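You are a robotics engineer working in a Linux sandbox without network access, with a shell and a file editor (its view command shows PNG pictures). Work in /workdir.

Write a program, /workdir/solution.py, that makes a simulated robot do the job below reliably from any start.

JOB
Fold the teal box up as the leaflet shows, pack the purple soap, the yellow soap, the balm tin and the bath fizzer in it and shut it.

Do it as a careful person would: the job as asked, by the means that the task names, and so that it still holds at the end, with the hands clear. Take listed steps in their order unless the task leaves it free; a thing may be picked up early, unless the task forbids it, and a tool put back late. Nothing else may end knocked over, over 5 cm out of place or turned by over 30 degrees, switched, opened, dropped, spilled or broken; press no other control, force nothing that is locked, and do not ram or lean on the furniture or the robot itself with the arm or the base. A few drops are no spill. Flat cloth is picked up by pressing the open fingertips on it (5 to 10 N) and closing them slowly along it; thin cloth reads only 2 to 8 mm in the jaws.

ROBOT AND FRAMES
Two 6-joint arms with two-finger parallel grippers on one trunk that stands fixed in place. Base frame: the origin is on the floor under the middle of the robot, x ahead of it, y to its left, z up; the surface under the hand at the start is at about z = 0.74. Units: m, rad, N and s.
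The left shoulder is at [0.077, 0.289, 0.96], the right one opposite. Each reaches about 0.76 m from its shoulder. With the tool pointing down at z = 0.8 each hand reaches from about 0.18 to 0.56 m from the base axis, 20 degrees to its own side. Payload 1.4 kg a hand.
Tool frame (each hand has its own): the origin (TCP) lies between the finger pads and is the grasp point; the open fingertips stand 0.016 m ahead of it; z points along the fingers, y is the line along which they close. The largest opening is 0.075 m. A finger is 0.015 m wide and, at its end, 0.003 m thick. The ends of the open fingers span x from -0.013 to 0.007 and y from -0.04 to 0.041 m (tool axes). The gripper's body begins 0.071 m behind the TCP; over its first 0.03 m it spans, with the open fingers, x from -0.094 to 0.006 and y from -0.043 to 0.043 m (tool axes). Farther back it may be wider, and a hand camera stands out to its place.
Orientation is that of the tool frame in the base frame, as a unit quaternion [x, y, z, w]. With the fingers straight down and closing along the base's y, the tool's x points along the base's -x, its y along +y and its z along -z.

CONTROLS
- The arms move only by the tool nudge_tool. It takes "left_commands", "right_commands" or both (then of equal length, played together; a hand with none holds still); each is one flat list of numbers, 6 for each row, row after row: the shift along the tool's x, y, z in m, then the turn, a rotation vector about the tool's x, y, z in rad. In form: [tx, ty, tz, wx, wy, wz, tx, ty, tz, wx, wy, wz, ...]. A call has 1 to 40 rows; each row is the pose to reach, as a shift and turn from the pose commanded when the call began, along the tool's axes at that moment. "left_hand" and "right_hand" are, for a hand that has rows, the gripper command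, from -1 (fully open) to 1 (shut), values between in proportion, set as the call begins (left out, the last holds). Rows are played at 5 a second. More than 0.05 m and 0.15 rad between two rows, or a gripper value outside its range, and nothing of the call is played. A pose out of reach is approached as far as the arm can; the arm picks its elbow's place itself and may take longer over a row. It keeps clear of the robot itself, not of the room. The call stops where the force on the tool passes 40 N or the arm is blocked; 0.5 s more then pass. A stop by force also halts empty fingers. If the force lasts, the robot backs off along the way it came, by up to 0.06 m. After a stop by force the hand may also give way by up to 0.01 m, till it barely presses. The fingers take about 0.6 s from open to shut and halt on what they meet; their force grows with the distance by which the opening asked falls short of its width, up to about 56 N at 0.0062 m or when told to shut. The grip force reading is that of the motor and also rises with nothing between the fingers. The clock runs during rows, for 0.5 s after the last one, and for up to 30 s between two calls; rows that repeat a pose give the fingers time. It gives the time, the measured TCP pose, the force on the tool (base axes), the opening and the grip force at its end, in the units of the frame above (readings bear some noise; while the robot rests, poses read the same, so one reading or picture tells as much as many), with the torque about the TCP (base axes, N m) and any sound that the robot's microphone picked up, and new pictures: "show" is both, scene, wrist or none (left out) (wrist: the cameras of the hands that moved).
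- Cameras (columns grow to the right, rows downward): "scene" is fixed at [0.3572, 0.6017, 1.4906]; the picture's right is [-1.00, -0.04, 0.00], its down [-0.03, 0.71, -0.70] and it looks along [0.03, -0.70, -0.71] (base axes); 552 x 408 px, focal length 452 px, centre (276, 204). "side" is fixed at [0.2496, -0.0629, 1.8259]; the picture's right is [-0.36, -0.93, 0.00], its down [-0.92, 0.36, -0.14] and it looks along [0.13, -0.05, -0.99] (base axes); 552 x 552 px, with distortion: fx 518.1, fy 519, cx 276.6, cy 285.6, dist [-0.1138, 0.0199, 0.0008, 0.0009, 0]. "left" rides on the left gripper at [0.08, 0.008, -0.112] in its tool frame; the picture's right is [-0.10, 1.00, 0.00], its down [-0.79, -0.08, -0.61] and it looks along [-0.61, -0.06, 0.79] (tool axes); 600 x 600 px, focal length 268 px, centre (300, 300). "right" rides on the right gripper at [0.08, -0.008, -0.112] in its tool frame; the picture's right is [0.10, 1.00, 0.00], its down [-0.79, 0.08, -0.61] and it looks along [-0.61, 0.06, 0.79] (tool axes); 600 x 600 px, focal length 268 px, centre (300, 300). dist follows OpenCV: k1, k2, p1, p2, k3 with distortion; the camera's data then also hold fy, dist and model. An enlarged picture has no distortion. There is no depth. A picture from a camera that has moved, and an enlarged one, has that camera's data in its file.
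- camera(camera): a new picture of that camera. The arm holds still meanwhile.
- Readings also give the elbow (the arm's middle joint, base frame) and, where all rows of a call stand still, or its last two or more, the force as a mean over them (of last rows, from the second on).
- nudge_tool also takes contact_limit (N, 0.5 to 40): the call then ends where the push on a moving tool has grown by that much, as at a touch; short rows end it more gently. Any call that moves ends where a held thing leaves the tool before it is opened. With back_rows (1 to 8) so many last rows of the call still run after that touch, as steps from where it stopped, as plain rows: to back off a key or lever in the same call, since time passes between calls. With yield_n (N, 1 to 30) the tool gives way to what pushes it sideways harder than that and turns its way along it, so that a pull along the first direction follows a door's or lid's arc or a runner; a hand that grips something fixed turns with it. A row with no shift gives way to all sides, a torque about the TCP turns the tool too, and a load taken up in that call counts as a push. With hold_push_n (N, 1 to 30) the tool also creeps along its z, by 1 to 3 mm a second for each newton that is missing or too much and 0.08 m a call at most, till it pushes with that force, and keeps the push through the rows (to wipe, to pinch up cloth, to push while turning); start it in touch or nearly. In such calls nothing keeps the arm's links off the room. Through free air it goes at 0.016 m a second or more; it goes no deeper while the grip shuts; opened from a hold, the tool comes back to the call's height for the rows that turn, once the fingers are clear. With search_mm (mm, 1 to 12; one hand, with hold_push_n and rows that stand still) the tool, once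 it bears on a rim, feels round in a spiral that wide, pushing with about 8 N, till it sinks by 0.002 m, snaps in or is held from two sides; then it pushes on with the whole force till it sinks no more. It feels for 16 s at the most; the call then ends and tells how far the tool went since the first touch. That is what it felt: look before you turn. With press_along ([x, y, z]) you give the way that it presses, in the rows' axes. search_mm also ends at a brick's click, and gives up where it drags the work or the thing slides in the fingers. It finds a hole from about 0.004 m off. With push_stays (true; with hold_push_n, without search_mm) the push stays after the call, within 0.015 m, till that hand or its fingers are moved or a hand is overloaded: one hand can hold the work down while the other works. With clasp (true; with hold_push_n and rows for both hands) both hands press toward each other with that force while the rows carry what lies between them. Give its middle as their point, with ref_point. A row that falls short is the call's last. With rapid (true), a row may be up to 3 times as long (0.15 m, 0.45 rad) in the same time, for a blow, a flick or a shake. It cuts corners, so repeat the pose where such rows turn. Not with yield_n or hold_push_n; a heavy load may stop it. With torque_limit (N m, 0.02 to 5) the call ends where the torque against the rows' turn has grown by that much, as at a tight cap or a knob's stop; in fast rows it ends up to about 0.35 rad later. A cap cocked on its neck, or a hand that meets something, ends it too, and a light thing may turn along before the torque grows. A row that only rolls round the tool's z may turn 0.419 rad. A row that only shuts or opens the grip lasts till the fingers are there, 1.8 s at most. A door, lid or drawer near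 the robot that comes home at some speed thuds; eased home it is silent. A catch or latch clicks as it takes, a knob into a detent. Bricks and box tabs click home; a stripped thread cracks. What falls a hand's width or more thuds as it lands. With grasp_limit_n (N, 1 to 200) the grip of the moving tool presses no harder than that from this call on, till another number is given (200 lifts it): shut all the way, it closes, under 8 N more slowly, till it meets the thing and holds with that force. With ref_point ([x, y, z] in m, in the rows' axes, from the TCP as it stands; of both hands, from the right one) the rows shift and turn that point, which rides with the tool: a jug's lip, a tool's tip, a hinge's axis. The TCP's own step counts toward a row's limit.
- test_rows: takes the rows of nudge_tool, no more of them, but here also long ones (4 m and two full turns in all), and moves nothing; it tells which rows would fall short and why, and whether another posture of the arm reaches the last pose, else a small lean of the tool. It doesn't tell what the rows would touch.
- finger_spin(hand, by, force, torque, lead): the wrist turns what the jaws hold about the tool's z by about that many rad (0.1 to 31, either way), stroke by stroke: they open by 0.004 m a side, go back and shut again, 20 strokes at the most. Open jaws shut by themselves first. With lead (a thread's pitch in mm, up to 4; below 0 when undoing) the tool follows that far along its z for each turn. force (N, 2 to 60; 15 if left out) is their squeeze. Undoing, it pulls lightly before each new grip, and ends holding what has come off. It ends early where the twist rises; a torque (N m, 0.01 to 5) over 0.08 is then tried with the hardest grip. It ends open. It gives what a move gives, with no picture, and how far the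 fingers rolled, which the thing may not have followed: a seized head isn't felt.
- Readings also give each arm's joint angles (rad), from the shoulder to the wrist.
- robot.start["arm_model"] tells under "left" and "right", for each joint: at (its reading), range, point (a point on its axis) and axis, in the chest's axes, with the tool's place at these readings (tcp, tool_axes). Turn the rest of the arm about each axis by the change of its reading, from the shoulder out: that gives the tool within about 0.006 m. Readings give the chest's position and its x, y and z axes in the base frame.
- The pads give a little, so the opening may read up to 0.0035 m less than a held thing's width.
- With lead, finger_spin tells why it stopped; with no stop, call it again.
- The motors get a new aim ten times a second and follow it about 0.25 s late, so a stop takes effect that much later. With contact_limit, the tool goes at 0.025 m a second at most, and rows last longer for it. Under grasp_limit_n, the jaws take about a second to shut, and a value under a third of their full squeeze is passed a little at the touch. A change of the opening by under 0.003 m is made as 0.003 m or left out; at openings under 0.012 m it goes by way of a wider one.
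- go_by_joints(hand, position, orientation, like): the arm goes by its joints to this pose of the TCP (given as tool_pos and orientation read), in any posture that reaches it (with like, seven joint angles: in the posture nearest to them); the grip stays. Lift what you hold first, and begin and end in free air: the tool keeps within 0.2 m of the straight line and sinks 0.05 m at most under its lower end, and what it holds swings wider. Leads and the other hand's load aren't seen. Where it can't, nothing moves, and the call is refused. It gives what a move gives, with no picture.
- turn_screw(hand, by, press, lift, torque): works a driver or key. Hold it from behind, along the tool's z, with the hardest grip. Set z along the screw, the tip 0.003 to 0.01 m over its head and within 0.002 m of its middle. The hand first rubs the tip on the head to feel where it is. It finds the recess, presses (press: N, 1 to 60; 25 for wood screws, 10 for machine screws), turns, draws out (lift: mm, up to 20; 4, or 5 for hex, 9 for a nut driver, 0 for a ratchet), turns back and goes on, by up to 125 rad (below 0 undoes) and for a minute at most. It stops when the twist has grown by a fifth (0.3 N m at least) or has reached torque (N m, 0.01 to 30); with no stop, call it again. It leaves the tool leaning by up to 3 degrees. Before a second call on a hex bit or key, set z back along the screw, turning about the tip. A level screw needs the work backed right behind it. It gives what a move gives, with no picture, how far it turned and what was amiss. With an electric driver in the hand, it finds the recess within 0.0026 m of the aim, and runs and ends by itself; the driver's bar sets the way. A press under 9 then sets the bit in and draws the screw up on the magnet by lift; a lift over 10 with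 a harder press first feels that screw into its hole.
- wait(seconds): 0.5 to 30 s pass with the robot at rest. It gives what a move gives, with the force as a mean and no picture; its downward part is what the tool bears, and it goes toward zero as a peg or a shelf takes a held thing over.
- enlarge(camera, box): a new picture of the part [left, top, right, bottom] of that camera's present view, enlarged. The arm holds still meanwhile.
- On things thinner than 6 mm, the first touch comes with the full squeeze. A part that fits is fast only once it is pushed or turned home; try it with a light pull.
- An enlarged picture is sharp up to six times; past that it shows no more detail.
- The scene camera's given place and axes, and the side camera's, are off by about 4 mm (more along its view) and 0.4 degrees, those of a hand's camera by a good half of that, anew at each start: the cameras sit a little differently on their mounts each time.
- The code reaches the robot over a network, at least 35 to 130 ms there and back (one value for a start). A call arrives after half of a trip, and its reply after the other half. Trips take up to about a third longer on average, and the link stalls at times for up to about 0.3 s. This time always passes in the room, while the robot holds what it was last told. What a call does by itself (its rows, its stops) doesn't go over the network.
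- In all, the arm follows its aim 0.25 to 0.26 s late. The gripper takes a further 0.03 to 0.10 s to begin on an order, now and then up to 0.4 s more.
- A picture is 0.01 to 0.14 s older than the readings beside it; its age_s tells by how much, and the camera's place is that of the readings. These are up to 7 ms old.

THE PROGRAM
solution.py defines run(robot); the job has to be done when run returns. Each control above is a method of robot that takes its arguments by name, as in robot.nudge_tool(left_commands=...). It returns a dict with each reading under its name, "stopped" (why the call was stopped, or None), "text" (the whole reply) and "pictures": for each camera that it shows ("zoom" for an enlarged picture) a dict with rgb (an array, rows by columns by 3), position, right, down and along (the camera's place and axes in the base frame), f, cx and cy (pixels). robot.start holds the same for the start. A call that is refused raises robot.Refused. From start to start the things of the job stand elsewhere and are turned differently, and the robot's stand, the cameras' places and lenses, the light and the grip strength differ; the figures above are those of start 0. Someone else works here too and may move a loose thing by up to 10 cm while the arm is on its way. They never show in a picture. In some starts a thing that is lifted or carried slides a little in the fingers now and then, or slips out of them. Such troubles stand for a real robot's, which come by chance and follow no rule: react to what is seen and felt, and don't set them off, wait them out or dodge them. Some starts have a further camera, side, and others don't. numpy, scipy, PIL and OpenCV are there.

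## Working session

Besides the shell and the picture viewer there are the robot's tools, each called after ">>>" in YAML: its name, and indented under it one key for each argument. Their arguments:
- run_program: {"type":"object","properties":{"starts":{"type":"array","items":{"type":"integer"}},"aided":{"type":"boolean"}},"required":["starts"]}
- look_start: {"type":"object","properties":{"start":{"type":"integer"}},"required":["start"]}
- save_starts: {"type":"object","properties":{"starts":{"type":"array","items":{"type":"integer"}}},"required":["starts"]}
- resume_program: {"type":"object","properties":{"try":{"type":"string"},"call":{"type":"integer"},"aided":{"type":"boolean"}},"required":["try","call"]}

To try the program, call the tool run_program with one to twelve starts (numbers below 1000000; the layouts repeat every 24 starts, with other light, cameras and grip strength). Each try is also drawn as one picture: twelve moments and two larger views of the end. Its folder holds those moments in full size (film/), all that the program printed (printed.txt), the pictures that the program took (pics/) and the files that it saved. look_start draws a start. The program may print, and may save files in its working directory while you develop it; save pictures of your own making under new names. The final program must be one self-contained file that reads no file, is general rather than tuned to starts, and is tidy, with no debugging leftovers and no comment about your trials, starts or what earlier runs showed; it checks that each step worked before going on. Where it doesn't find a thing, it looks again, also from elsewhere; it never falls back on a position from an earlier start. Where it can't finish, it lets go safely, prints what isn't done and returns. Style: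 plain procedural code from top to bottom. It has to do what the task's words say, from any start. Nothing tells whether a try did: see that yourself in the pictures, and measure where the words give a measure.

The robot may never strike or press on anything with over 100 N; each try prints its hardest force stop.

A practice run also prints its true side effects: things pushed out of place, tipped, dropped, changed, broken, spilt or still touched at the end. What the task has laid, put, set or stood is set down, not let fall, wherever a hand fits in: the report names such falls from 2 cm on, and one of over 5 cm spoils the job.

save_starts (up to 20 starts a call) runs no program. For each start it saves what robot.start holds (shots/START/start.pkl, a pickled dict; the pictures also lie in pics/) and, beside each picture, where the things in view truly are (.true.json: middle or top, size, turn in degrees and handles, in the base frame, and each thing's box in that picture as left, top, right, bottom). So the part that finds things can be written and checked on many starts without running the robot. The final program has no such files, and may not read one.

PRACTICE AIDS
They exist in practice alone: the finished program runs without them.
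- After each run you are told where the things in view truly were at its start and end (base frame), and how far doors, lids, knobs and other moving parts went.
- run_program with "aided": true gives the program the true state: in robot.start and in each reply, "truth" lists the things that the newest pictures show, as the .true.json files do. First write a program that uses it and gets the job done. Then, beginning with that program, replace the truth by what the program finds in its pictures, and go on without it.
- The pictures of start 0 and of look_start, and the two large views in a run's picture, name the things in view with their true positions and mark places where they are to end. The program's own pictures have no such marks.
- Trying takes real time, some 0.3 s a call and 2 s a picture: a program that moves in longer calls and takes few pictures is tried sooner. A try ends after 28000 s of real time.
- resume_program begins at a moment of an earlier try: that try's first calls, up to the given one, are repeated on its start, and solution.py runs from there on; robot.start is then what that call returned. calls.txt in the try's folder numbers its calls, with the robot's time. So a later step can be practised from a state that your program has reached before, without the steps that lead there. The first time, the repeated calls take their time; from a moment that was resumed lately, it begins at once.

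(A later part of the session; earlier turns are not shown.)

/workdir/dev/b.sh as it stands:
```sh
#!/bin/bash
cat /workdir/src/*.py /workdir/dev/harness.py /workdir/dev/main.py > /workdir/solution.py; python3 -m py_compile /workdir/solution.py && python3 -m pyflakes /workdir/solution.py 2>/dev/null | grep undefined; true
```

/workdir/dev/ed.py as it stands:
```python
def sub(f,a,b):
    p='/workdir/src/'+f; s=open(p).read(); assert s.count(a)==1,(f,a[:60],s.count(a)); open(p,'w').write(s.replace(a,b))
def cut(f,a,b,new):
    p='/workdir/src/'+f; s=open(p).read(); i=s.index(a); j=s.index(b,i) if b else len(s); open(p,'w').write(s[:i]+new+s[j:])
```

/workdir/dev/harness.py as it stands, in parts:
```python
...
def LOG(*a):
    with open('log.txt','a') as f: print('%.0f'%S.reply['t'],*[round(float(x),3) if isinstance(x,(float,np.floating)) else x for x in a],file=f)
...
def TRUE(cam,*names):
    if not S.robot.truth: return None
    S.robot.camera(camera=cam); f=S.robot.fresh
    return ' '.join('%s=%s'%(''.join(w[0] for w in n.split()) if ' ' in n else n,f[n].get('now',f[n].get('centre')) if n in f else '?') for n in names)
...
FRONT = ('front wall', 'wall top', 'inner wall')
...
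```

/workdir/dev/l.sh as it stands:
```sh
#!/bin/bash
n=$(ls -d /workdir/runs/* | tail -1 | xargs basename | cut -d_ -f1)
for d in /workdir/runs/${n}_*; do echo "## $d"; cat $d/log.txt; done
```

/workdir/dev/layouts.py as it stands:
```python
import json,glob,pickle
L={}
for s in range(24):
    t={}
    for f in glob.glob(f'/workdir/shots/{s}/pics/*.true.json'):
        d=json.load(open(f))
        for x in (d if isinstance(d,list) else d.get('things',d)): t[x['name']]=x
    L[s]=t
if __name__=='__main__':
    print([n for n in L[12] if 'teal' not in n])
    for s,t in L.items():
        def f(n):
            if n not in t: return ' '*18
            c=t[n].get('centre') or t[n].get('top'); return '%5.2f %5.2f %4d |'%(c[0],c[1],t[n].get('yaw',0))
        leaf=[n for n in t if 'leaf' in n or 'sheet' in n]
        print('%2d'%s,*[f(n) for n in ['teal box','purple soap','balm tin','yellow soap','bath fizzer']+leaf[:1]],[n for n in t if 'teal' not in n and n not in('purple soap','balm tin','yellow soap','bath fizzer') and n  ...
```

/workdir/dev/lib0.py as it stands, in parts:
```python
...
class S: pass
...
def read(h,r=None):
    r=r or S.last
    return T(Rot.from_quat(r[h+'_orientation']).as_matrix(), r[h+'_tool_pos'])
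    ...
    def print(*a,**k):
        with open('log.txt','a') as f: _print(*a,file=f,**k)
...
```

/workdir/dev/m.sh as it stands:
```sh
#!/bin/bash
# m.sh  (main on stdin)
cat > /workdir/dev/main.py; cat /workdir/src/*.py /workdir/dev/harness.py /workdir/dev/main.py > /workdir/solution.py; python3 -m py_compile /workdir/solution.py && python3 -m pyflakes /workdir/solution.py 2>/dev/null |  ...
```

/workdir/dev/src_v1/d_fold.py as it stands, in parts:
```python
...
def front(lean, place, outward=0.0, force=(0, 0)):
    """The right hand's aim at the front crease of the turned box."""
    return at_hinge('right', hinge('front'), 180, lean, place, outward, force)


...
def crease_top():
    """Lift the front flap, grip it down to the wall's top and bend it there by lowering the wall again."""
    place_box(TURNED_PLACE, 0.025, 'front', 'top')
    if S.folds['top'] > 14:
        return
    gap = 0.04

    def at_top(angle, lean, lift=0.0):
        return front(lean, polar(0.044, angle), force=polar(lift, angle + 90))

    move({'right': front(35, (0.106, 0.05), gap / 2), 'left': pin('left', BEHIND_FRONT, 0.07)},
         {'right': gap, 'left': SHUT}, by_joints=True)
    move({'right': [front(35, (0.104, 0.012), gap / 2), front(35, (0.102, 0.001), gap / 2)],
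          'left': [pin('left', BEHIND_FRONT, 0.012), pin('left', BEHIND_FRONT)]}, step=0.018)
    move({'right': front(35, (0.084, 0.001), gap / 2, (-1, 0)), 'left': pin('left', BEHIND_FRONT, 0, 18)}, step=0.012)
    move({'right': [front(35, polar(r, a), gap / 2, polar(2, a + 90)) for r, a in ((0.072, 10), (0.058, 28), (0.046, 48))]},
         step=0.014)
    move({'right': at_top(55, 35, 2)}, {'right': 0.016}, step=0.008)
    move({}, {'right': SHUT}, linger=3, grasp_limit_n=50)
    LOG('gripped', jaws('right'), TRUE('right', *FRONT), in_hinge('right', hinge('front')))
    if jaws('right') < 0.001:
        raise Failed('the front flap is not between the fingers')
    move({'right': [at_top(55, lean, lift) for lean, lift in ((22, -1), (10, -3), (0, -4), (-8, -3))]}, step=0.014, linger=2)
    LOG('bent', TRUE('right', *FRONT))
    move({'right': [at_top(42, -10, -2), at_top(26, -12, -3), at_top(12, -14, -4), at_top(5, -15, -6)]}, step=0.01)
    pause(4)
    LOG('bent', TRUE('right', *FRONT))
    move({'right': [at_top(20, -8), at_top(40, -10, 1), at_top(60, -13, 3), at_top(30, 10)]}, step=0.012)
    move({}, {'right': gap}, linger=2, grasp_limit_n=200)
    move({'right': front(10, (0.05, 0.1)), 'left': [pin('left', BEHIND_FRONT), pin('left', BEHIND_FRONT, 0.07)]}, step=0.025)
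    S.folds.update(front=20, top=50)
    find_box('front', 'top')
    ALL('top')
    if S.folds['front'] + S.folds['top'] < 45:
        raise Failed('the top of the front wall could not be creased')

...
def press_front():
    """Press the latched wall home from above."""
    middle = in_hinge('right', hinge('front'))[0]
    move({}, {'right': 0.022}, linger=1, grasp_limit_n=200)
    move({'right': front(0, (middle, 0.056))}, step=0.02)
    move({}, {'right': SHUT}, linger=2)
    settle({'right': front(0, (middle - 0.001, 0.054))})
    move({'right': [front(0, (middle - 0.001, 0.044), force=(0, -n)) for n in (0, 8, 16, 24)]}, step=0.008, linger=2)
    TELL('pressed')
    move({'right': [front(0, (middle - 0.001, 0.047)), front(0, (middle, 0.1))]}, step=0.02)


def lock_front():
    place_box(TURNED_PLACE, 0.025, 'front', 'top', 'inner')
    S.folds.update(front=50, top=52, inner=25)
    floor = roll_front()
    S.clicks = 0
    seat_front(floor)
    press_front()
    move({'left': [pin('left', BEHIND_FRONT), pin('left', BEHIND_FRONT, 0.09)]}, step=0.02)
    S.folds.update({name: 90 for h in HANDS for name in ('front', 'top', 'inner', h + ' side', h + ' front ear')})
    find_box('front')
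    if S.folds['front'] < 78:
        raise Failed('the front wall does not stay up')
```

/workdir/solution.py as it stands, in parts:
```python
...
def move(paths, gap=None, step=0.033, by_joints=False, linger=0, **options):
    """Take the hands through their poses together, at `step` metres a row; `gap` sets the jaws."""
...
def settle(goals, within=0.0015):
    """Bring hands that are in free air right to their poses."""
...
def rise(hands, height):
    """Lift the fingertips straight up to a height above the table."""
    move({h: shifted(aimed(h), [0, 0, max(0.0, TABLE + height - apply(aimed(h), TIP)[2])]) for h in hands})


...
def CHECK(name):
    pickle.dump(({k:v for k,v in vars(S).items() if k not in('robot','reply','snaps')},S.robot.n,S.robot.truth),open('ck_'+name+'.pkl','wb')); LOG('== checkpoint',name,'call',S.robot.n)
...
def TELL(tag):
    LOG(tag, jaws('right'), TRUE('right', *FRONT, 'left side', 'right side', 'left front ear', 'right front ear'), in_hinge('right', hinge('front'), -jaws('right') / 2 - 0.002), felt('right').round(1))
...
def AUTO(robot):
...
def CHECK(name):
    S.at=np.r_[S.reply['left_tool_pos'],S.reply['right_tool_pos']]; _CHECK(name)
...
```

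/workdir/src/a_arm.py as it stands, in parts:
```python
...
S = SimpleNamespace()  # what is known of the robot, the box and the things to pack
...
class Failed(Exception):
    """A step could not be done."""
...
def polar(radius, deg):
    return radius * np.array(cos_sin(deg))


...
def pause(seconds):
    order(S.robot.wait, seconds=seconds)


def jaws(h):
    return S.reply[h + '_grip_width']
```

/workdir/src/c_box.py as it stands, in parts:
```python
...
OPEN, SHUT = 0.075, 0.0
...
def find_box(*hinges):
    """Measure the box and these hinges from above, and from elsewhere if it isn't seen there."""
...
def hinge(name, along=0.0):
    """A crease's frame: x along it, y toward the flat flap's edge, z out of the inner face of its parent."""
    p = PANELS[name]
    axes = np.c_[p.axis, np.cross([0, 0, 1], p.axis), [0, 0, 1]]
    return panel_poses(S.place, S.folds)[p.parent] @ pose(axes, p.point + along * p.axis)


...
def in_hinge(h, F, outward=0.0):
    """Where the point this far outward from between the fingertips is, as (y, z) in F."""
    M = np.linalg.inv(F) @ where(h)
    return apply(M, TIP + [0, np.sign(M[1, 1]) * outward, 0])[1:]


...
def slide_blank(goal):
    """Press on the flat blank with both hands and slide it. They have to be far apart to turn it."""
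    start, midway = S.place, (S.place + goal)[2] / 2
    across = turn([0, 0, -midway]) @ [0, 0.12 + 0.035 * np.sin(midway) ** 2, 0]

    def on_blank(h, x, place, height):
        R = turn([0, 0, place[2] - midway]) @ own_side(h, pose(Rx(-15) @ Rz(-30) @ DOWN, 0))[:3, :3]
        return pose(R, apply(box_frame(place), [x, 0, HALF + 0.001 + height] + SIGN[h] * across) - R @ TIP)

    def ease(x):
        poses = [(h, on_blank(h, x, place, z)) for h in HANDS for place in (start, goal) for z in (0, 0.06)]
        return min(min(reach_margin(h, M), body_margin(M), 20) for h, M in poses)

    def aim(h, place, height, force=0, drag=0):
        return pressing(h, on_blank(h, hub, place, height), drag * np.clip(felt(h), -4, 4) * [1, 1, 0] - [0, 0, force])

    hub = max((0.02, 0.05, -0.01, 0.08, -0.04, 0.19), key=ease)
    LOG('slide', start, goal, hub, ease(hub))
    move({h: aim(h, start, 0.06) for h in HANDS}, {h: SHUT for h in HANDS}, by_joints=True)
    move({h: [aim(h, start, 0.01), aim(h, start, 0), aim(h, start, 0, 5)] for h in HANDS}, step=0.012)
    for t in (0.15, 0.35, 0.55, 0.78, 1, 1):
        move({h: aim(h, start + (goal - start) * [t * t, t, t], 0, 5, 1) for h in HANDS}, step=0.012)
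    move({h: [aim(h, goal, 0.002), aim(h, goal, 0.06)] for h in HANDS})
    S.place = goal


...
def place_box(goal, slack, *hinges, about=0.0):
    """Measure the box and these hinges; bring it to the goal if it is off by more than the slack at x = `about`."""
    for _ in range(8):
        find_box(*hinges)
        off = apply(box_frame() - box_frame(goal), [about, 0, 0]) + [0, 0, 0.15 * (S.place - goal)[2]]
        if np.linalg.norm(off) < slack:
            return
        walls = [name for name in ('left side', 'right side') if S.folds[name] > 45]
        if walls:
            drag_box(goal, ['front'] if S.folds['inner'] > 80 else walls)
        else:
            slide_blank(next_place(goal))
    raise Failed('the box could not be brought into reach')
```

```bash
cd /workdir; cat > /tmp/e.py <<'EOF'
exec(open('/workdir/dev/ed.py').read())
sub('c_box.py','''    """Press on the flat blank with both hands and slide it. They have to be far apart to turn it."""
    start, midway = S.place, (S.place + goal)[2] / 2
''','''    """Press on the flat blank with both hands, far apart, and slide it. They go past the goal, because they slip."""
    start, beyond = S.place, np.array([0.018, 0.018, 0.13])
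    end = goal + np.clip(0.45 * (goal - start), -beyond, beyond)
    midway = (start + end)[2] / 2
''')
sub('c_box.py',"for place in (start, goal) for z","for place in (start, end) for z")
sub('c_box.py',"start + (goal - start) * [t * t, t, t]","start + (end - start) * [t * t, t, t]")
sub('c_box.py',"[aim(h, goal, 0.002), aim(h, goal, 0.06)]","[aim(h, end, 0.002), aim(h, end, 0.06)]")
sub('c_box.py',"    for _ in range(8):\n        find_box(*hinges)","    for _ in range(9):\n        find_box(*hinges)")
EOF
python3 /tmp/e.py
for s in 15 20 23; do echo "## $s"; awk '/checkpoint crease_front/,/checkpoint lock_front/' runs/127_start$s/log.txt | cut -c1-190 | head -32; done; cat runs/129*/log.txt | cut -c1-190 | head -40
```

```text
## 15
361 == checkpoint crease_front call 243
362 found [ 0.3821 -0.0579  1.6061] {'front': 7, 'top': 11}
372 gripped 0.002 fw=51.7 wt=2.6 iw=0.8 [0.026  0.0376]
377 bent fw=42.7 wt=41.3 iw=14.4
384 bent fw=-0.0 wt=91.5 iw=11.8
394 found [ 0.3811 -0.0554  1.6033] {'front': 13, 'top': 54}
394 top fw=16.4 iw=1.4 lbe=84.3 lfe=85.1 ls=79.4 rfe=88.7 wt=51.3 [[0.374, -0.061, 0.742], 1.0, 0]
394 == checkpoint crease_top call 267
396 found [ 0.3811 -0.0554  1.6037] {'front': 12, 'top': 46, 'inner': 10}
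404 up 0.05 fw=74.2 wt=65.5 iw=2.1 ls=79.3 rs=80.4 lfe=85.6 rfe=88.7 [0.0055 0.0471] [ 0.1  3.3 -0.6]
406 over 0.05 fw=92.2 wt=62.5 iw=3.8 ls=81.1 rs=81.9 lfe=106.1 rfe=104.5 [-0.0256  0.0535] [-0.2  3.3 -2.7]
410 flat 0.05 fw=91.4 wt=87.0 iw=8.3 ls=90.4 rs=90.3 lfe=108.3 rfe=107.6 [-0.026   0.0417] [ -0.1  -0.9 -11.1]
412 eased 0.05 fw=90.7 wt=80.1 iw=5.4 ls=89.6 rs=87.7 lfe=93.5 rfe=96.6 [-0.0272  0.0467] [ 0.   1.4 -2.2]
415 bent 0.05 fw=90.6 wt=98.3 iw=47.6 ls=90.3 rs=90.7 lfe=91.1 rfe=92.4 [-0.0265  0.0162] [-0.5 -2.1 -6.4]
419 down 0.05 fw=90.2 wt=97.7 iw=50.9 ls=90.3 rs=90.6 lfe=89.7 rfe=89.8 [-0.0307  0.0005] [ 0.5 -3.9 -8.7]
422 pinched 0.008 fw=89.9 wt=71.3 iw=109.0 ls=88.2 rs=88.2 lfe=89.6 rfe=89.6 [-0.008   0.0058] [ 0.2  0.  -0.1]
424 !! heard: click, click
428 ('seat', 15.5) 0.009 fw=89.7 wt=80.4 iw=100.1 ls=88.6 rs=88.6 lfe=89.6 rfe=89.6 [-0.0069  0.0023] [ -0.1  -0.5 -19.8]
438 pressed 0.0 fw=89.6 wt=90.2 iw=88.8 ls=89.1 rs=89.1 lfe=89.6 rfe=89.6 [-0.0032  0.0412] [ -0.2  -0.7 -23. ]
444 found [ 0.3769 -0.0596  1.598 ] {'front': 89}
444 == checkpoint lock_front call 308
## 20
383 == checkpoint crease_front call 247
384 found [ 0.3795 -0.0596  1.5796] {'front': 7, 'top': 10}
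395 gripped 0.002 fw=51.0 wt=2.9 iw=0.7 [0.0268 0.036 ]
400 bent fw=45.2 wt=36.6 iw=15.9
406 bent fw=-0.0 wt=88.4 iw=15.1
416 found [ 0.3787 -0.0584  1.579 ] {'front': 15, 'top': 53}
416 top fw=16.8 iw=4.5 lbe=85.7 lfe=85.0 ls=79.2 rfe=89.1 wt=49.7 [[0.377, -0.059, 0.742], 0.0, 0]
416 == checkpoint crease_top call 271
418 found [ 0.3787 -0.0583  1.579 ] {'front': 15, 'top': 44, 'inner': 11}
425 up 0.05 fw=71.1 wt=65.5 iw=5.4 ls=79.2 rs=80.2 lfe=85.0 rfe=89.1 [0.0042 0.048 ] [ 0.2  3.1 -0.4]
428 over 0.05 fw=89.4 wt=64.9 iw=6.4 ls=80.7 rs=81.6 lfe=104.0 rfe=102.2 [-0.0306  0.0542] [ 0.1  1.6 -1.4]
432 flat 0.05 fw=91.3 wt=86.5 iw=12.1 ls=91.3 rs=91.0 lfe=109.1 rfe=107.2 [-0.033  0.038] [ 0.1 -1.7 -8.8]
434 eased 0.05 fw=90.8 wt=75.2 iw=8.9 ls=87.3 rs=86.1 lfe=95.2 rfe=100.1 [-0.0335  0.0471] [ 0.3  0.2 -1.7]
437 bent 0.05 fw=90.4 wt=98.3 iw=41.6 ls=90.5 rs=91.7 lfe=92.2 rfe=92.8 [-0.0301  0.0158] [-0.4 -2.6 -5.7]
441 down 0.05 fw=89.9 wt=97.9 iw=52.5 ls=90.5 rs=91.4 lfe=89.6 rfe=90.6 [-0.0303 -0.0015] [ 0.2 -3.7 -7.4]
444 pinched 0.008 fw=89.9 wt=71.4 iw=108.8 ls=88.2 rs=88.2 lfe=89.6 rfe=89.6 [-0.01    0.0029] [-0.  -0.3  0.8]
446 !! heard: click, click
449 ('seat', 15.3) 0.009 fw=89.6 wt=80.3 iw=100.2 ls=88.5 rs=88.5 lfe=89.6 rfe=89.6 [-0.0093 -0.0025] [ -0.3  -0.  -18.4]
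460 pressed 0.0 fw=89.4 wt=80.9 iw=98.0 ls=88.6 rs=88.6 lfe=89.6 rfe=89.6 [-0.0039  0.0406] [ -0.1   0.4 -22.3]
466 found [ 0.3736 -0.0594  1.5695] {'front': 89}
466 == checkpoint lock_front call 312
## 23
394 == checkpoint crease_front call 259
395 found [ 0.376  -0.055   1.5889] {'front': 7, 'top': 10}
406 gripped 0.002 fw=54.1 wt=1.4 iw=-0.1 [0.0271 0.0368]
411 bent fw=50.8 wt=42.4 iw=5.9
418 bent fw=2.0 wt=98.0 iw=5.5
428 found [ 0.3755 -0.0543  1.5908] {'front': 18, 'top': 61}
428 top fw=20.1 lbe=85.9 lfe=86.9 ls=79.6 rfe=84.5 wt=55.6 [[0.382, -0.048, 0.742], 3.0, 0]
428 == checkpoint crease_top call 283
429 found [ 0.3755 -0.0539  1.5904] {'front': 17, 'top': 50, 'inner': 13}
437 up 0.05 fw=74.0 wt=67.8 iw=1.8 ls=79.6 rs=79.6 lfe=86.9 rfe=85.6 [0.0081 0.0458] [ 0.2  3.8 -0.2]
440 over 0.05 fw=89.5 wt=66.3 iw=3.3 ls=81.3 rs=81.1 lfe=103.4 rfe=103.7 [-0.0319  0.0559] [ 0.3  2.2 -1.4]
445 flat 0.05 fw=85.0 wt=95.5 iw=8.9 ls=91.8 rs=91.9 lfe=101.2 rfe=101.3 [-0.0307  0.0353] [ 0.8 -1.1 -7.7]
447 eased 0.05 fw=84.9 wt=85.7 iw=5.9 ls=87.3 rs=87.3 lfe=96.3 rfe=96.0 [-0.0321  0.0451] [ 0.2  0.6 -0.9]
450 bent 0.05 fw=85.9 wt=92.7 iw=24.4 ls=91.8 rs=91.8 lfe=94.6 rfe=94.4 [-0.0297  0.027 ] [  0.9  -1.5 -11.3]
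454 down 0.051 fw=87.8 wt=94.0 iw=47.9 ls=89.9 rs=89.9 lfe=89.4 rfe=89.4 [-0.0314 -0.0033] [ 0.9 -3.5 -7. ]
458 pinched 0.009 fw=90.0 wt=71.0 iw=109.2 ls=88.2 rs=88.2 lfe=89.6 rfe=89.6 [-0.0056 -0.0004] [-0.5  0.5  1. ]
463 ('seat', 15.6) 0.009 fw=89.9 wt=71.9 iw=108.3 ls=88.2 rs=88.2 lfe=89.6 rfe=89.6 [-0.0043 -0.0065] [  1.6   0.9 -18.8]
469 pinched 0.009 fw=90.0 wt=70.8 iw=109.4 ls=88.2 rs=88.2 lfe=89.6 rfe=89.6 [-0.0034  0.0082] [-0.1 -0.1  0.5]
471 !! heard: click, click
474 ('seat', 16.4) 0.009 fw=89.8 wt=80.3 iw=100.2 ls=88.6 rs=88.6 lfe=89.6 rfe=89.6 [-0.0035  0.0008] [  1.6   0.5 -17.8]
485 pressed 0.0 fw=89.4 wt=81.0 iw=97.9 ls=88.6 rs=88.6 lfe=89.5 rfe=89.5 [0.002  0.0365] [  1.8   0.9 -20.9]
491 found [ 0.3703 -0.0582  1.5791] {'front': 89}
491 == checkpoint lock_front call 332
466 [] [[-0.9999 -0.0131  0.0054  0.3613]
 [-0.0141  0.8748 -0.4842 -0.0261]
 [ 0.0016 -0.4842 -0.8749  0.7576]
 [ 0.      0.      0.      1.    ]] 0.009
466 now fw=90.6 iw=119.2 lbe=86.0 lfe=90.0 ls=87.7 rbe=86.6 rfe=90.0 rs=87.7 wt=60.2 [[0.379, -0.066, 0.741], 0.0, 0]
```

```bash
cd /workdir; for f in runs/1[012]*/log.txt; do grep -B4 " top [a-z]*=" $f | grep "gripped\| top " | sed 's/ lbe.*rs=[0-9.]*//; s/\[\[.*//' | tr '\n' ' ' | sed "s|^|$(basename $(dirname $f)) |" | cut -c1-170; echo; done | grep gripped
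```

```text
106_start10 391 gripped 0.002 fw=50.9 wt=2.8 iw=1.5 [0.0259 0.0358] 413 top fw=17.1 iw=1.2 lbe=83.1 lfe=85.6 ls=78.8 rfe=88.7 wt=55.7  
106_start4 484 gripped 0.002 fw=49.7 wt=3.7 iw=1.4 [0.025  0.0338] 506 top fw=16.3 iw=0.8 lbe=83.5 lfe=83.6 ls=78.3 rfe=90.5 wt=56.5  
106_start7 513 gripped 0.002 fw=50.2 wt=3.1 iw=1.4 [0.025  0.0355] 535 top fw=16.5 iw=1.3 lbe=82.6 lfe=84.6 ls=79.1 rfe=87.9 wt=55.4  
110_start0 386 gripped 0.002 fw=51.4 wt=2.9 iw=0.9 [0.0264 0.0377] 408 top fw=16.4 iw=3.3 lbe=81.8 lfe=85.5 ls=79.2 rfe=89.8 wt=50.8  
110_start1 368 gripped 0.002 fw=52.4 wt=2.3 iw=0.3 [0.0257 0.0351] 391 top fw=17.2 iw=0.8 lbe=83.0 lfe=86.7 ls=78.7 rfe=88.4 wt=56.1  
110_start29 425 gripped 0.002 fw=51.6 wt=2.7 iw=0.9 [0.025  0.0362] 448 top fw=16.7 iw=1.5 lbe=82.1 lfe=86.5 ls=78.6 rfe=86.2 wt=55.1  
110_start3 422 gripped 0.002 fw=50.9 wt=2.9 iw=1.4 [0.0261 0.0376] 444 top fw=18.0 iw=1.5 lbe=82.8 lfe=85.1 ls=79.0 rfe=88.0 wt=54.0  
110_start30 452 gripped 0.002 fw=52.1 wt=2.2 iw=0.5 [0.025  0.0363] 474 top fw=16.7 iw=1.4 lbe=81.5 lfe=85.8 ls=78.9 rfe=89.6 wt=51.7  
110_start32 367 gripped 0.002 fw=51.6 wt=2.6 iw=0.8 [0.0267 0.0368] 389 top fw=16.3 iw=1.3 lbe=83.8 lfe=83.0 ls=79.6 rfe=87.4 wt=51.9  
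113_start25 375 gripped 0.002 fw=51.2 wt=3.0 iw=1.1 [0.0261 0.0354] 397 top fw=17.0 iw=1.3 lbe=82.1 lfe=86.4 ls=78.4 rfe=88.3 wt=55.4  
113_start27 433 gripped 0.002 fw=50.8 wt=2.9 iw=1.3 [0.0259 0.036 ] 456 top fw=16.8 iw=1.5 lbe=83.2 lfe=84.9 ls=78.9 rfe=88.1 wt=54.8  
113_start29 408 gripped 0.002 fw=51.7 wt=2.6 iw=1.0 [0.0262 0.0373] 431 top fw=16.5 iw=1.4 lbe=81.0 lfe=85.6 ls=78.7 rfe=89.2 wt=53.2  
113_start30 395 gripped 0.002 fw=49.3 wt=3.6 iw=1.4 [0.0241 0.031 ] 417 top fw=23.9 iw=0.6 lbe=81.6 lfe=85.5 ls=78.4 rfe=84.6 wt=47.7  
113_start33 402 gripped 0.002 fw=49.7 wt=3.6 iw=1.8 [0.0267 0.035 ] 424 top fw=17.0 iw=1.4 lbe=82.5 lfe=85.3 ls=78.4 rfe=88.5 wt=53.4  
113_start35 414 gripped 0.002 fw=50.9 wt=2.8 iw=1.1 [0.0258 0.0351] 437 top fw=16.5 iw=1.2 lbe=81.3 lfe=86.3 ls=78.6 rfe=89.2 wt=54.9  
119_start26 432 gripped 0.002 fw=43.5 wt=6.6 iw=5.2 [0.0309 0.0317] 454 top fw=14.2 iw=1.2 lbe=81.2 lfe=86.0 ls=79.7 lw=1.2 rfe=91.6 wt=53.0  
119_start28 398 gripped 0.002 fw=51.0 wt=2.7 iw=1.2 [0.0255 0.0368] 420 top fw=16.4 iw=1.3 lbe=81.6 lfe=84.0 ls=78.9 rfe=90.9 wt=52.3  
119_start31 435 gripped 0.002 fw=50.7 wt=2.9 iw=1.4 [0.0264 0.0368] 457 top fw=16.3 iw=1.4 lbe=83.1 lfe=84.5 ls=78.7 rfe=88.7 wt=52.1  
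119_start32 361 gripped 0.002 fw=51.6 wt=2.6 iw=0.9 [0.0255 0.0366] 383 top fw=16.7 iw=1.4 lbe=84.1 lfe=83.3 ls=78.8 rfe=89.5 wt=52.2  
119_start34 383 gripped 0.002 fw=48.2 wt=4.3 iw=2.4 [0.029  0.0337] 405 top fw=18.7 iw=0.7 lbe=82.2 lfe=86.2 ls=78.1 rfe=85.1 wt=56.7  
123_start48 425 gripped 0.002 fw=48.8 wt=4.1 iw=2.2 [0.0267 0.0347] 447 top fw=17.3 iw=1.2 lbe=85.4 lfe=86.6 ls=78.9 rfe=89.9 wt=54.9  
123_start49 385 gripped 0.002 fw=52.4 wt=2.3 iw=0.6 [0.0252 0.0354] 407 top fw=17.3 iw=0.6 lbe=85.6 lfe=86.5 ls=78.5 rfe=86.6 wt=55.5  
123_start50 382 gripped 0.002 fw=51.7 wt=2.9 iw=1.0 [0.0267 0.0364] 404 top fw=16.7 iw=1.4 lbe=84.6 lfe=86.0 ls=79.0 rfe=87.6 wt=53.4  
123_start51 415 gripped 0.002 fw=50.2 wt=3.4 iw=1.6 [0.0245 0.0341] 437 top fw=22.1 iw=0.8 lbe=86.1 lfe=86.0 ls=78.7 rfe=86.5 wt=53.6  
123_start52 422 gripped 0.002 fw=50.2 wt=3.2 iw=1.4 [0.0254 0.0348] 444 top fw=16.6 iw=1.0 lbe=84.5 lfe=85.9 ls=78.8 lw=1.2 rfe=88.1 wt=55.9  
123_start53 396 gripped 0.002 fw=51.7 wt=2.5 iw=0.9 [0.0259 0.037 ] 417 top fw=16.6 iw=1.4 lbe=84.1 lfe=84.2 ls=78.6 rfe=91.2 wt=52.2  
127_start15 372 gripped 0.002 fw=51.7 wt=2.6 iw=0.8 [0.026  0.0376] 394 top fw=16.4 iw=1.4 lbe=84.3 lfe=85.1 ls=79.4 rfe=88.7 wt=51.3  
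127_start16 425 gripped 0.002 fw=49.9 wt=3.0 iw=1.8 [0.0269 0.0362] 447 top fw=16.3 iw=1.3 lbe=84.9 lfe=84.2 ls=78.9 rfe=89.9 wt=51.6  
127_start20 395 gripped 0.002 fw=51.0 wt=2.9 iw=0.7 [0.0268 0.036 ] 416 top fw=16.8 iw=4.5 lbe=85.7 lfe=85.0 ls=79.2 rfe=89.1 wt=49.7  
127_start23 406 gripped 0.002 fw=54.1 wt=1.4 iw=-0.1 [0.0271 0.0368] 428 top fw=20.1 lbe=85.9 lfe=86.9 ls=79.6 rfe=84.5 wt=55.6  
```

```bash
cd /workdir; cat > dev/x.sh <<'EOF'
#!/bin/bash
# x.sh 'old' 'new' ... : rebuild with temporary replacements
/workdir/dev/b.sh
python3 - "$@" <<'EOT'
import sys
s=open('/workdir/solution.py').read(); a=sys.argv[1:]
for o,n in zip(a[::2],a[1::2]):
    assert o in s,o
    s=s.replace(o,n)
open('/workdir/solution.py','w').write(s); compile(s,'s','exec')
EOT
EOF
chmod +x dev/x.sh
cat > /tmp/e.py <<'EOF'
exec(open('/workdir/dev/ed.py').read())
cut('d_fold.py',"    settle({'right': front(0, (middle - 0.001, 0.054))})","def lock_front","""    for y in (middle - 0.001, middle - 0.004):
        move({'right': front(0, (y, 0.054))}, step=0.02)
        settle({'right': front(0, (y, 0.054))})
        move({'right': [front(0, (y, 0.044), force=(0, -n)) for n in (0, 8, 16, 24)]}, step=0.008, linger=2)
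        TELL('pressed')
        move({'right': [front(0, (y, 0.047)), front(0, (y, 0.054))]}, step=0.02)
    rise(['right'], 0.1)


""")
EOF
python3 /tmp/e.py
dev/m.sh <<'EOF'
def main(robot):
    AUTO(robot); crease_top(); CHECK('crease_top'); lock_front()
EOF
dev/x.sh "polar(0.044, angle)" "polar(0.040, angle)"
```

```text
(no output)
```

>>> resume_program:
  try: "127_start20"
  call: 247
  aided: true

```text
start 20: the program ran to its end; ended at 481 s after 77 calls; force stops 0; side effects: none; picture: runs/136_start20/film.png
truly, at the start (base frame, m): teal box middle [0.357, -0.078, 0.741], turned -95.0 degrees; purple soap middle [0.263, 0.134, 0.751], turned 87.0 degrees; teal box inside top [0.359, -0.078, 0.743], turned -95.0 degrees; yellow soap middle [0.457, -0.253, 0.751], turned -81.0 degrees; balm tin middle [0.486, 0.136, 0.75], turned -172.0 degrees; bath fizzer middle [0.549, -0.286, 0.752], turned -144.0 degrees; teal box left front ear middle [0.266, 0.044, 0.741], turned to -0.0 degrees (shut 90.0, open 0.0); teal box left side middle [0.366, 0.035, 0.741], turned to 0.0 degrees (shut 90.0, open 0.0); teal box right side middle [0.347, -0.19, 0.741], turned to 0.0 degrees (shut 90.0, open 0.0); teal box right front ear middle [0.247, -0.182, 0.741], turned to -0.0 degrees (shut 90.0, open 0.0); teal box left back ear middle [0.464, 0.027, 0.741], turned to 0.0 degrees (shut 90.0, open 0.0); teal box right back ear middle [0.445, -0.198, 0.741], turned to 0.0 degrees (shut 90.0, open 0.0); teal box front wall middle [0.259, -0.069, 0.741], turned to -0.0 degrees (shut 90.0, open 0.0); teal box wall top middle [0.234, -0.067, 0.741], turned to -0.0 degrees (shut 90.0, open 0.0); teal box inner wall middle [0.21, -0.065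, 0.741], turned to 0.0 degrees (shut 90.0, open 0.0); teal box back wall middle [0.455, -0.086, 0.741], turned to -0.0 degrees (shut 90.0, open 0.0)
truly, at the end (base frame, m): teal box middle [0.378, -0.059, 0.741], turned 0.0 degrees; purple soap middle [0.394, 0.433, 0.751], turned -179.0 degrees; teal box inside top [0.378, -0.058, 0.743], turned 0.0 degrees; yellow soap middle [0.383, -0.369, 0.751], turned -1.0 degrees; balm tin middle [0.296, 0.435, 0.75], turned -117.0 degrees; bath fizzer middle [0.281, -0.367, 0.752], turned -74.0 degrees; teal box wall top middle [0.378, -0.133, 0.784], turned to 90.7 degrees (shut 90.0, open 0.0); teal box left front ear middle [0.313, -0.133, 0.763], turned to 89.5 degrees (shut 90.0, open 0.0); teal box front wall middle [0.378, -0.136, 0.763], turned to 89.3 degrees (shut 90.0, open 0.0); teal box inner wall middle [0.378, -0.129, 0.763], turned to 88.3 degrees (shut 90.0, open 0.0); teal box left side middle [0.286, -0.059, 0.763], turned to 89.1 degrees (shut 90.0, open 0.0); teal box left lid wing middle [0.274, 0.135, 0.742], turned to 0.2 degrees (shut 90.0, open 0.0); teal box lid middle [0.378, 0.132, 0.742], turned to -0.0 degrees (shut 90.0, open 0.0); teal box left back ear middle [0.31, 0.016, 0.763], turned to 85.7 degrees (shut 90.0, open 0.0); teal box right front ear middle [0.442, -0.133, 0.763], turned to 89.5 degrees (shut 90.0, open 0.0); teal box lid flap middle [0.378, 0.22, 0.742], turned to 0.0 degrees (shut 90.0, open 0.0)
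truly, parts that move: teal box left front ear turns from 90 (shut) to 0 (open) degrees: -0 at the start, -2.7 to 148.4 on the way, 89.5 at the end; teal box left side turns from 90 (shut) to 0 (open) degrees: 0 at the start, 0 to 135.7 on the way, 89.1 at the end; teal box right side turns from 90 (shut) to 0 (open) degrees: 0 at the start, 0 to 135.4 on the way, 89.1 at the end; teal box right front ear turns from 90 (shut) to 0 (open) degrees: -0 at the start, -2.2 to 155.1 on the way, 89.5 at the end; teal box left back ear turns from 90 (shut) to 0 (open) degrees: 0 at the start, -2.7 to 148.8 on the way, 85.7 at the end; teal box right back ear turns from 90 (shut) to 0 (open) degrees: 0 at the start, -2.2 to 149.6 on the way, 86.1 at the end; teal box front wall turns from 90 (shut) to 0 (open) degrees: -0 at the start, -0 to 89.9 on the way, 89.3 at the end; teal box wall top turns from 90 (shut) to 0 (open) degrees: -0 at the start, -0 to 100 on the way, 90.7 at the end
```

```bash
cd /workdir; dev/l.sh | grep -v found | cut -c1-150; dev/x.sh "polar(0.044, angle)" "polar(0.038, angle)"
```

```text
## /workdir/runs/136_start20
383 ## from [(np.float64(0.0003162277660168382), '127_start20/ck_crease_front'), (np.float64(0.010382677881933937), '123_start53/ck_crease_front'), (n
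394 gripped 0.002 fw=52.5 wt=2.1 iw=0.2 [0.0238 0.0339]
400 bent fw=45.5 wt=47.5 iw=6.0
406 bent fw=-0.0 wt=100.0 iw=5.3
416 top fw=16.9 lbe=85.7 lfe=85.0 ls=79.2 rfe=89.1 wt=55.1 [[0.377, -0.059, 0.742], 0.0, 0]
416 == checkpoint crease_top call 271
425 up 0.05 fw=68.4 wt=73.3 iw=2.2 ls=79.2 rs=80.2 lfe=85.0 rfe=89.1 [0.0046 0.0473] [-0.1  2.9  0.2]
428 over 0.05 fw=80.4 wt=78.6 iw=4.2 ls=80.4 rs=81.1 lfe=101.8 rfe=100.0 [-0.0296  0.0535] [ 0.4  1.6 -1.7]
432 flat 0.05 fw=82.5 wt=95.5 iw=8.3 ls=92.0 rs=91.8 lfe=107.2 rfe=105.7 [-0.032   0.0385] [ 0.  -1.6 -9. ]
434 eased 0.05 fw=81.3 wt=87.9 iw=6.0 ls=87.3 rs=87.0 lfe=94.3 rfe=97.0 [-0.0327  0.0465] [ 0.3  0.3 -1.5]
437 bent 0.05 fw=82.9 wt=88.1 iw=27.8 ls=91.4 rs=92.1 lfe=94.0 rfe=96.8 [-0.0316  0.032 ] [ -0.1  -2.  -13.4]
439 eased 0.05 fw=76.6 wt=82.0 iw=16.1 ls=86.3 rs=86.3 lfe=87.9 rfe=87.9 [-0.0337  0.0479] [ 0.2  0.1 -0.6]
442 bent 0.05 fw=80.7 wt=68.0 iw=60.5 ls=89.9 rs=89.9 lfe=89.0 rfe=89.0 [-0.0313  0.0273] [ -0.3  -2.2 -11.1]
446 down 0.05 fw=88.2 wt=92.5 iw=59.5 ls=89.2 rs=89.2 lfe=89.5 rfe=89.5 [-0.0294 -0.0012] [ 0.4 -3.6 -7.6]
450 pinched 0.008 fw=89.9 wt=71.0 iw=109.3 ls=88.1 rs=88.1 lfe=89.6 rfe=89.6 [-0.0113  0.0026] [ 0.2 -0.7  1.1]
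452 !! heard: click, click
455 ('seat', 15.6) 0.009 fw=89.6 wt=80.4 iw=100.0 ls=88.5 rs=88.5 lfe=89.6 rfe=89.6 [-0.0108 -0.0026] [ -0.1  -0.1 -18.5]
467 pressed 0.0 fw=89.5 wt=87.9 iw=91.1 ls=88.9 rs=88.9 lfe=89.5 rfe=89.5 [-0.0066  0.0403] [ -0.1   0.2 -22. ]
474 pressed 0.0 fw=89.4 wt=90.7 iw=88.4 ls=89.1 rs=89.1 lfe=89.5 rfe=89.5 [-0.0103  0.0381] [ -0.1   0.  -20.9]
```

>>> resume_program:
  try: "127_start23"
  call: 259
  aided: true

```text
start 23: the program ran to its end; ended at 474 s after 58 calls; force stops 0; side effects: gift box is still touched; gift box roll is still touched; picture: runs/137_start23/film.png
truly, at the start (base frame, m): teal box middle [0.401, 0.146, 0.741], turned -91.0 degrees; purple soap middle [0.282, 0.376, 0.751], turned 52.0 degrees; teal box inside top [0.402, 0.146, 0.743], turned -91.0 degrees; yellow soap middle [0.435, -0.123, 0.751], turned 0.0 degrees; balm tin middle [0.382, 0.371, 0.75], turned -11.0 degrees; bath fizzer middle [0.299, -0.161, 0.752], turned -36.0 degrees; teal box left front ear middle [0.302, 0.261, 0.741], turned to -0.0 degrees (shut 90.0, open 0.0); teal box right front ear middle [0.299, 0.035, 0.741], turned to -0.0 degrees (shut 90.0, open 0.0); teal box left side middle [0.402, 0.26, 0.741], turned to 0.0 degrees (shut 90.0, open 0.0); teal box front wall middle [0.302, 0.148, 0.741], turned to -0.0 degrees (shut 90.0, open 0.0); teal box wall top middle [0.278, 0.148, 0.741], turned to -0.0 degrees (shut 90.0, open 0.0); teal box inner wall middle [0.253, 0.148, 0.741], turned to 0.0 degrees (shut 90.0, open 0.0); teal box right side middle [0.399, 0.033, 0.741], turned to 0.0 degrees (shut 90.0, open 0.0); teal box left back ear middle [0.5, 0.258, 0.741], turned to 0.0 degrees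 (shut 90.0, open 0.0); teal box back wall middle [0.499, 0.145, 0.741], turned to -0.0 degrees (shut 90.0, open 0.0); teal box right back ear middle [0.497, 0.032, 0.741], turned to 0.0 degrees (shut 90.0, open 0.0)
truly, at the end (base frame, m): teal box middle [0.382, -0.047, 0.741], turned 3.0 degrees; purple soap middle [0.289, 0.441, 0.751], turned 2.0 degrees; teal box inside top [0.382, -0.045, 0.743], turned 3.0 degrees; yellow soap middle [0.405, -0.357, 0.751], turned 3.0 degrees; balm tin middle [0.385, 0.447, 0.75], turned 0.0 degrees; bath fizzer middle [0.309, -0.363, 0.752], turned -85.0 degrees; teal box wall top middle [0.384, -0.097, 0.779], turned to 20.7 degrees (shut 90.0, open 0.0); teal box front wall middle [0.385, -0.112, 0.76], turned to 123.8 degrees (shut 90.0, open 0.0); teal box inner wall middle [0.383, -0.077, 0.793], turned to 1.4 degrees (shut 90.0, open 0.0); teal box back wall middle [0.377, 0.051, 0.741], turned to 0.0 degrees (shut 90.0, open 0.0); teal box left back ear middle [0.289, 0.023, 0.774], turned to 85.9 degrees (shut 90.0, open 0.0); teal box right back ear middle [0.467, 0.029, 0.774], turned to 92.0 degrees (shut 90.0, open 0.0); teal box right front ear middle [0.485, -0.09, 0.763], turned to 162.0 degrees (shut 90.0, open 0.0); teal box left side middle [0.275, -0.052, 0.757], turned to 45.5 degrees (shut 90.0, open 0.0); teal box left front ear middle [0.284, -0.1, 0.763], turned to 161.2 degrees (shut 90.0, open 0.0); teal box right side middle [0.488, -0.042, 0.757], turned to 46.0 degrees (shut 90.0, open 0.0)
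truly, parts that move: teal box left front ear turns from 90 (shut) to 0 (open) degrees: -0 at the start, -4.3 to 161.2 on the way, 161.2 at the end; teal box right front ear turns from 90 (shut) to 0 (open) degrees: -0 at the start, -1.3 to 162 on the way, 162 at the end; teal box left side turns from 90 (shut) to 0 (open) degrees: 0 at the start, 0 to 136.4 on the way, 45.5 at the end; teal box front wall turns from 90 (shut) to 0 (open) degrees: -0 at the start, -0 to 123.8 on the way, 123.8 at the end; teal box wall top turns from 90 (shut) to 0 (open) degrees: -0 at the start, -0 to 23 on the way, 20.7 at the end; teal box inner wall turns from 90 (shut) to 0 (open) degrees: 0 at the start, -0.1 to 4.3 on the way, 1.4 at the end; teal box right side turns from 90 (shut) to 0 (open) degrees: 0 at the start, 0 to 134.9 on the way, 46 at the end; teal box left back ear turns from 90 (shut) to 0 (open) degrees: 0 at the start, -4.2 to 149.1 on the way, 85.9 at the end
```

```bash
cd /workdir; dev/l.sh | grep -v found | cut -c1-150
```

```text
## /workdir/runs/137_start23
394 ## from [(np.float64(0.0005830951894845516), '127_start23/ck_crease_front'), (np.float64(0.032465366161495854), '127_start15/ck_crease_top'), (np.
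406 gripped 0.003 fw=54.1 wt=1.3 iw=0.7 [0.0236 0.0319]
411 bent fw=81.5 wt=14.0 iw=0.6
418 bent fw=80.0 wt=20.0 iw=0.6
428 top fw=44.9 lbe=85.9 lfe=87.5 ls=79.6 rfe=85.1 wt=8.9 [[0.382, -0.048, 0.742], 3.0, 0]
428 == checkpoint crease_top call 283
437 up 0.049 fw=90.4 wt=9.7 iw=1.4 ls=79.6 rs=78.7 lfe=91.0 rfe=91.1 [0.0028 0.0446] [-0.3  2.   1.1]
441 over 0.049 fw=102.0 wt=12.8 iw=1.4 ls=71.0 rs=73.4 lfe=140.0 rfe=148.1 [-0.0131  0.0487] [-1.8  7.4  0.8]
446 flat 0.049 fw=102.4 wt=12.8 iw=1.4 ls=68.4 rs=73.1 lfe=136.9 rfe=148.8 [-0.0109  0.0428] [  0.9   2.5 -12.8]
448 eased 0.049 fw=102.4 wt=12.8 iw=1.4 ls=68.1 rs=73.0 lfe=136.3 rfe=148.8 [-0.0113  0.0456] [-0.2  4.4 -2.7]
450 bent 0.049 fw=102.8 wt=12.9 iw=1.4 ls=67.5 rs=72.9 lfe=136.6 rfe=150.1 [-0.0113  0.0405] [  1.8   2.1 -19.3]
453 eased 0.049 fw=102.6 wt=12.9 iw=1.4 ls=67.2 rs=72.8 lfe=135.3 rfe=149.9 [-0.0116  0.0463] [-0.4  4.2 -1.5]
456 bent 0.049 fw=103.1 wt=13.2 iw=1.4 ls=66.9 rs=72.6 lfe=136.1 rfe=150.9 [-0.0115  0.0404] [  1.7   2.  -19.2]
459 eased 0.049 fw=102.1 wt=12.5 iw=1.4 ls=66.8 rs=72.6 lfe=132.2 rfe=146.6 [-0.0113  0.0471] [-0.5  4.2 -0.5]
462 bent 0.049 fw=103.2 wt=12.7 iw=1.4 ls=66.5 rs=72.5 lfe=135.9 rfe=151.0 [-0.0115  0.0405] [  1.7   2.  -19.3]
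465 eased 0.049 fw=102.6 wt=12.7 iw=1.4 ls=66.5 rs=72.5 lfe=133.7 rfe=148.7 [-0.0116  0.0466] [-0.5  4.1 -0.2]
468 bent 0.049 fw=103.8 wt=12.9 iw=1.4 ls=66.2 rs=71.5 lfe=137.3 rfe=151.1 [-0.0119  0.0403] [  1.6   1.8 -19. ]
474 down 0.05 fw=123.7 wt=20.7 iw=1.4 ls=45.6 rs=46.1 lfe=161.2 rfe=162.0 [-0.026  0.031] [  3.6  -0.2 -24.8]
474 Traceback (most recent call last):
  File "solution.py", line 1693, in run
    try: main(robot)
         ~~~~^^^^^^^
  File "solution.py", line 1748, in main
    AUTO(robot); crease_top(); CHECK('crease_top'); lock_front()
                                                    ~~~~~~~~~~^^
  File "solution.py", line 1231, in lock_front
    floor = roll_front()
  File "solution.py", line 1188, in roll_front
    raise Failed('the inner wall does not go down')
<run_path>.Failed: the inner wall does not go down
```

```bash
cd /workdir; python3 - <<'EOF'
import glob,re
exec(open('dev/layouts.py').read().split("if __name__")[0])
for f in sorted(glob.glob('runs/1[012]*/log.txt')):
    t=open(f).read(); m=re.findall(r"\('seat'.*?\[\s*(\S+)\s+(\S+)\s*\]",t); s=int(f.split('start')[1].split('/')[0])
    b=re.findall(r"bent fw=(\S+) wt=(\S+) iw=(\S+)\n",t); d=re.findall(r" down 0.0\d+ fw.*?\[\s*(\S+)\s+(\S+)\s*\]",t)
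    if m and b: print(f[5:-8],'boxy %.2f'%L[s%24]['teal box']['centre'][1],'middle',m[-1][0],'floor',d[-1][1],b[1],t.count(' eased '),len(m),re.findall(r"pressed.*?wt=(\S+)",t))
EOF
```

```text
106_start10 boxy 0.08 middle -0.0052 floor 0.0001 ('-0.0', '98.2', '6.3') 2 2 ['90.8']
106_start4 boxy -0.06 middle -0.0083 floor 0.0005 ('-0.0', '99.3', '5.3') 2 2 ['91.9']
106_start7 boxy -0.02 middle -0.0081 floor 0.0003 ('-0.0', '97.5', '6.7') 3 1 ['91.2']
110_start0 boxy 0.01 middle -0.0087 floor -0.0011 ('-0.0', '90.4', '13.6') 1 1 ['86.8']
110_start1 boxy 0.08 middle -0.0074 floor -0.0018 ('-0.0', '98.8', '5.8') 2 1 ['90.3']
110_start29 boxy 0.04 middle -0.0073 floor -0.0001 ('-0.0', '97.0', '6.9') 2 1 ['89.1']
110_start3 boxy 0.05 middle -0.0097 floor 0.0002 ('-0.0', '95.4', '9.1') 1 1 ['90.3']
110_start30 boxy -0.01 middle -0.0114 floor -0.0005 ('-0.0', '91.7', '11.6') 2 1 ['90.5']
110_start32 boxy 0.05 middle -0.0085 floor 0.0002 ('-0.0', '92.0', '11.8') 1 1 ['90.6']
113_start25 boxy 0.08 middle -0.0075 floor -0.0014 ('-0.0', '97.7', '7.0') 2 1 ['90.2']
113_start27 boxy 0.05 middle -0.0076 floor -0.0003 ('-0.0', '96.6', '7.7') 2 2 ['90.8']
113_start29 boxy 0.04 middle -0.0077 floor -0.0003 ('-0.0', '93.8', '10.4') 2 2 ['90.6']
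113_start30 boxy -0.01 middle -0.0103 floor -0.0001 ('10.1', '86.2', '7.4') 1 2 ['92.0']
113_start33 boxy 0.03 middle -0.008 floor -0.0026 ('-0.0', '94.4', '9.8') 2 2 ['83.0']
113_start35 boxy 0.03 middle -0.0088 floor -0.0005 ('-0.0', '96.9', '7.3') 2 1 ['90.7']
119_start26 boxy 0.04 middle -0.0076 floor -0.0027 ('-0.0', '93.8', '10.1') 1 2 ['80.8']
119_start28 boxy -0.06 middle -0.0112 floor 0.0004 ('-0.0', '92.7', '11.4') 2 1 ['90.3']
119_start31 boxy -0.02 middle -0.0093 floor 0.0001 ('-0.0', '92.3', '11.8') 1 1 ['90.4']
119_start32 boxy 0.05 middle -0.0057 floor 0. ('-0.0', '92.3', '11.2') 1 1 ['90.5']
119_start34 boxy 0.08 middle -0.0089 floor -0.0002 ('-0.0', '99.7', '5.3') 2 1 ['90.8']
123_start48 boxy 0.01 middle -0.0105 floor -0.0007 ('-0.0', '96.8', '7.5') 2 1 ['84.6']
123_start49 boxy 0.08 middle -0.006 floor -0.0012 ('-0.0', '99.7', '5.4') 2 2 ['85.9']
123_start50 boxy 0.04 middle -0.0074 floor -0.0018 ('-0.0', '94.3', '9.9') 2 1 ['87.2']
123_start51 boxy 0.05 middle -0.0063 floor 0.0005 ('5.4', '95.1', '4.1') 1 1 ['85.3']
123_start52 boxy -0.06 middle -0.0106 floor 0.001 ('-0.0', '98.2', '5.5') 2 1 ['90.3']
123_start53 boxy 0.04 middle -0.0097 floor -0.0002 ('-0.0', '92.5', '11.5') 1 1 ['90.2']
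127_start15 boxy -0.08 middle -0.0069 floor 0.0005 ('-0.0', '91.5', '11.8') 1 1 ['90.2']
127_start16 boxy -0.14 middle -0.009 floor -0.0002 ('-0.0', '91.5', '11.9') 1 1 ['91.0']
127_start20 boxy -0.08 middle -0.0093 floor -0.0015 ('-0.0', '88.4', '15.1') 1 1 ['80.9']
127_start23 boxy 0.15 middle -0.0035 floor -0.0033 ('2.0', '98.0', '5.5') 1 2 ['81.0']
```

```bash
cd /workdir; cat > /tmp/e.py <<'EOF'
exec(open('/workdir/dev/ed.py').read())
sub('d_fold.py','''    """Lift the front flap, grip it down to the wall's top and bend it there by lowering the wall again."""''',
'''    """Lift the front flap, grip it down to the wall's top and bend it there by lowering the wall again.

    Too shallow a grip would bend the next crease instead, so the grip starts deep and moves out until the top gives."""''')
sub('d_fold.py',"polar(0.044, angle), force=polar(lift","polar(radius, angle), force=polar(lift")
cut('d_fold.py',"    move({'right': at_top(55, 35, 2)}, {'right': 0.016}, step=0.008)","    move({'right': [at_top(20, -8)","""    for radius in (0.041, 0.044, 0.047, 0.05):
        move({'right': at_top(55, 35, 2)}, {'right': 0.016}, step=0.008, linger=1)
        move({}, {'right': SHUT}, linger=3, grasp_limit_n=50)
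        LOG('gripped', jaws('right'), TRUE('right', *FRONT), in_hinge('right', hinge('front')))
        if jaws('right') < 0.001:
            raise Failed('the front flap is not between the fingers')
        move({'right': [at_top(55, lean, lift) for lean, lift in ((22, -1), (10, -3), (0, -4), (-8, -3))]}, step=0.014, linger=2)
        LOG('bent', TRUE('right', *FRONT))
        move({'right': [at_top(42, -10, -2), at_top(26, -12, -3), at_top(12, -14, -4), at_top(5, -15, -6)]}, step=0.01)
        LOG('lowered', TRUE('right', *FRONT), in_hinge('right', hinge('front')))
        if in_hinge('right', hinge('front'))[1] < 0.018:
            break
        move({'right': [at_top(60, 0), at_top(55, 35)]}, step=0.012)
        move({}, {'right': 0.016}, linger=2)
    else:
        raise Failed('the top of the front wall does not bend')
    pause(4)
    LOG('bent', TRUE('right', *FRONT))
""")
EOF
python3 /tmp/e.py; dev/x.sh "(0.041, 0.044, 0.047, 0.05)" "(0.038, 0.041, 0.044, 0.047, 0.05)"
```

```text
(no output)
```

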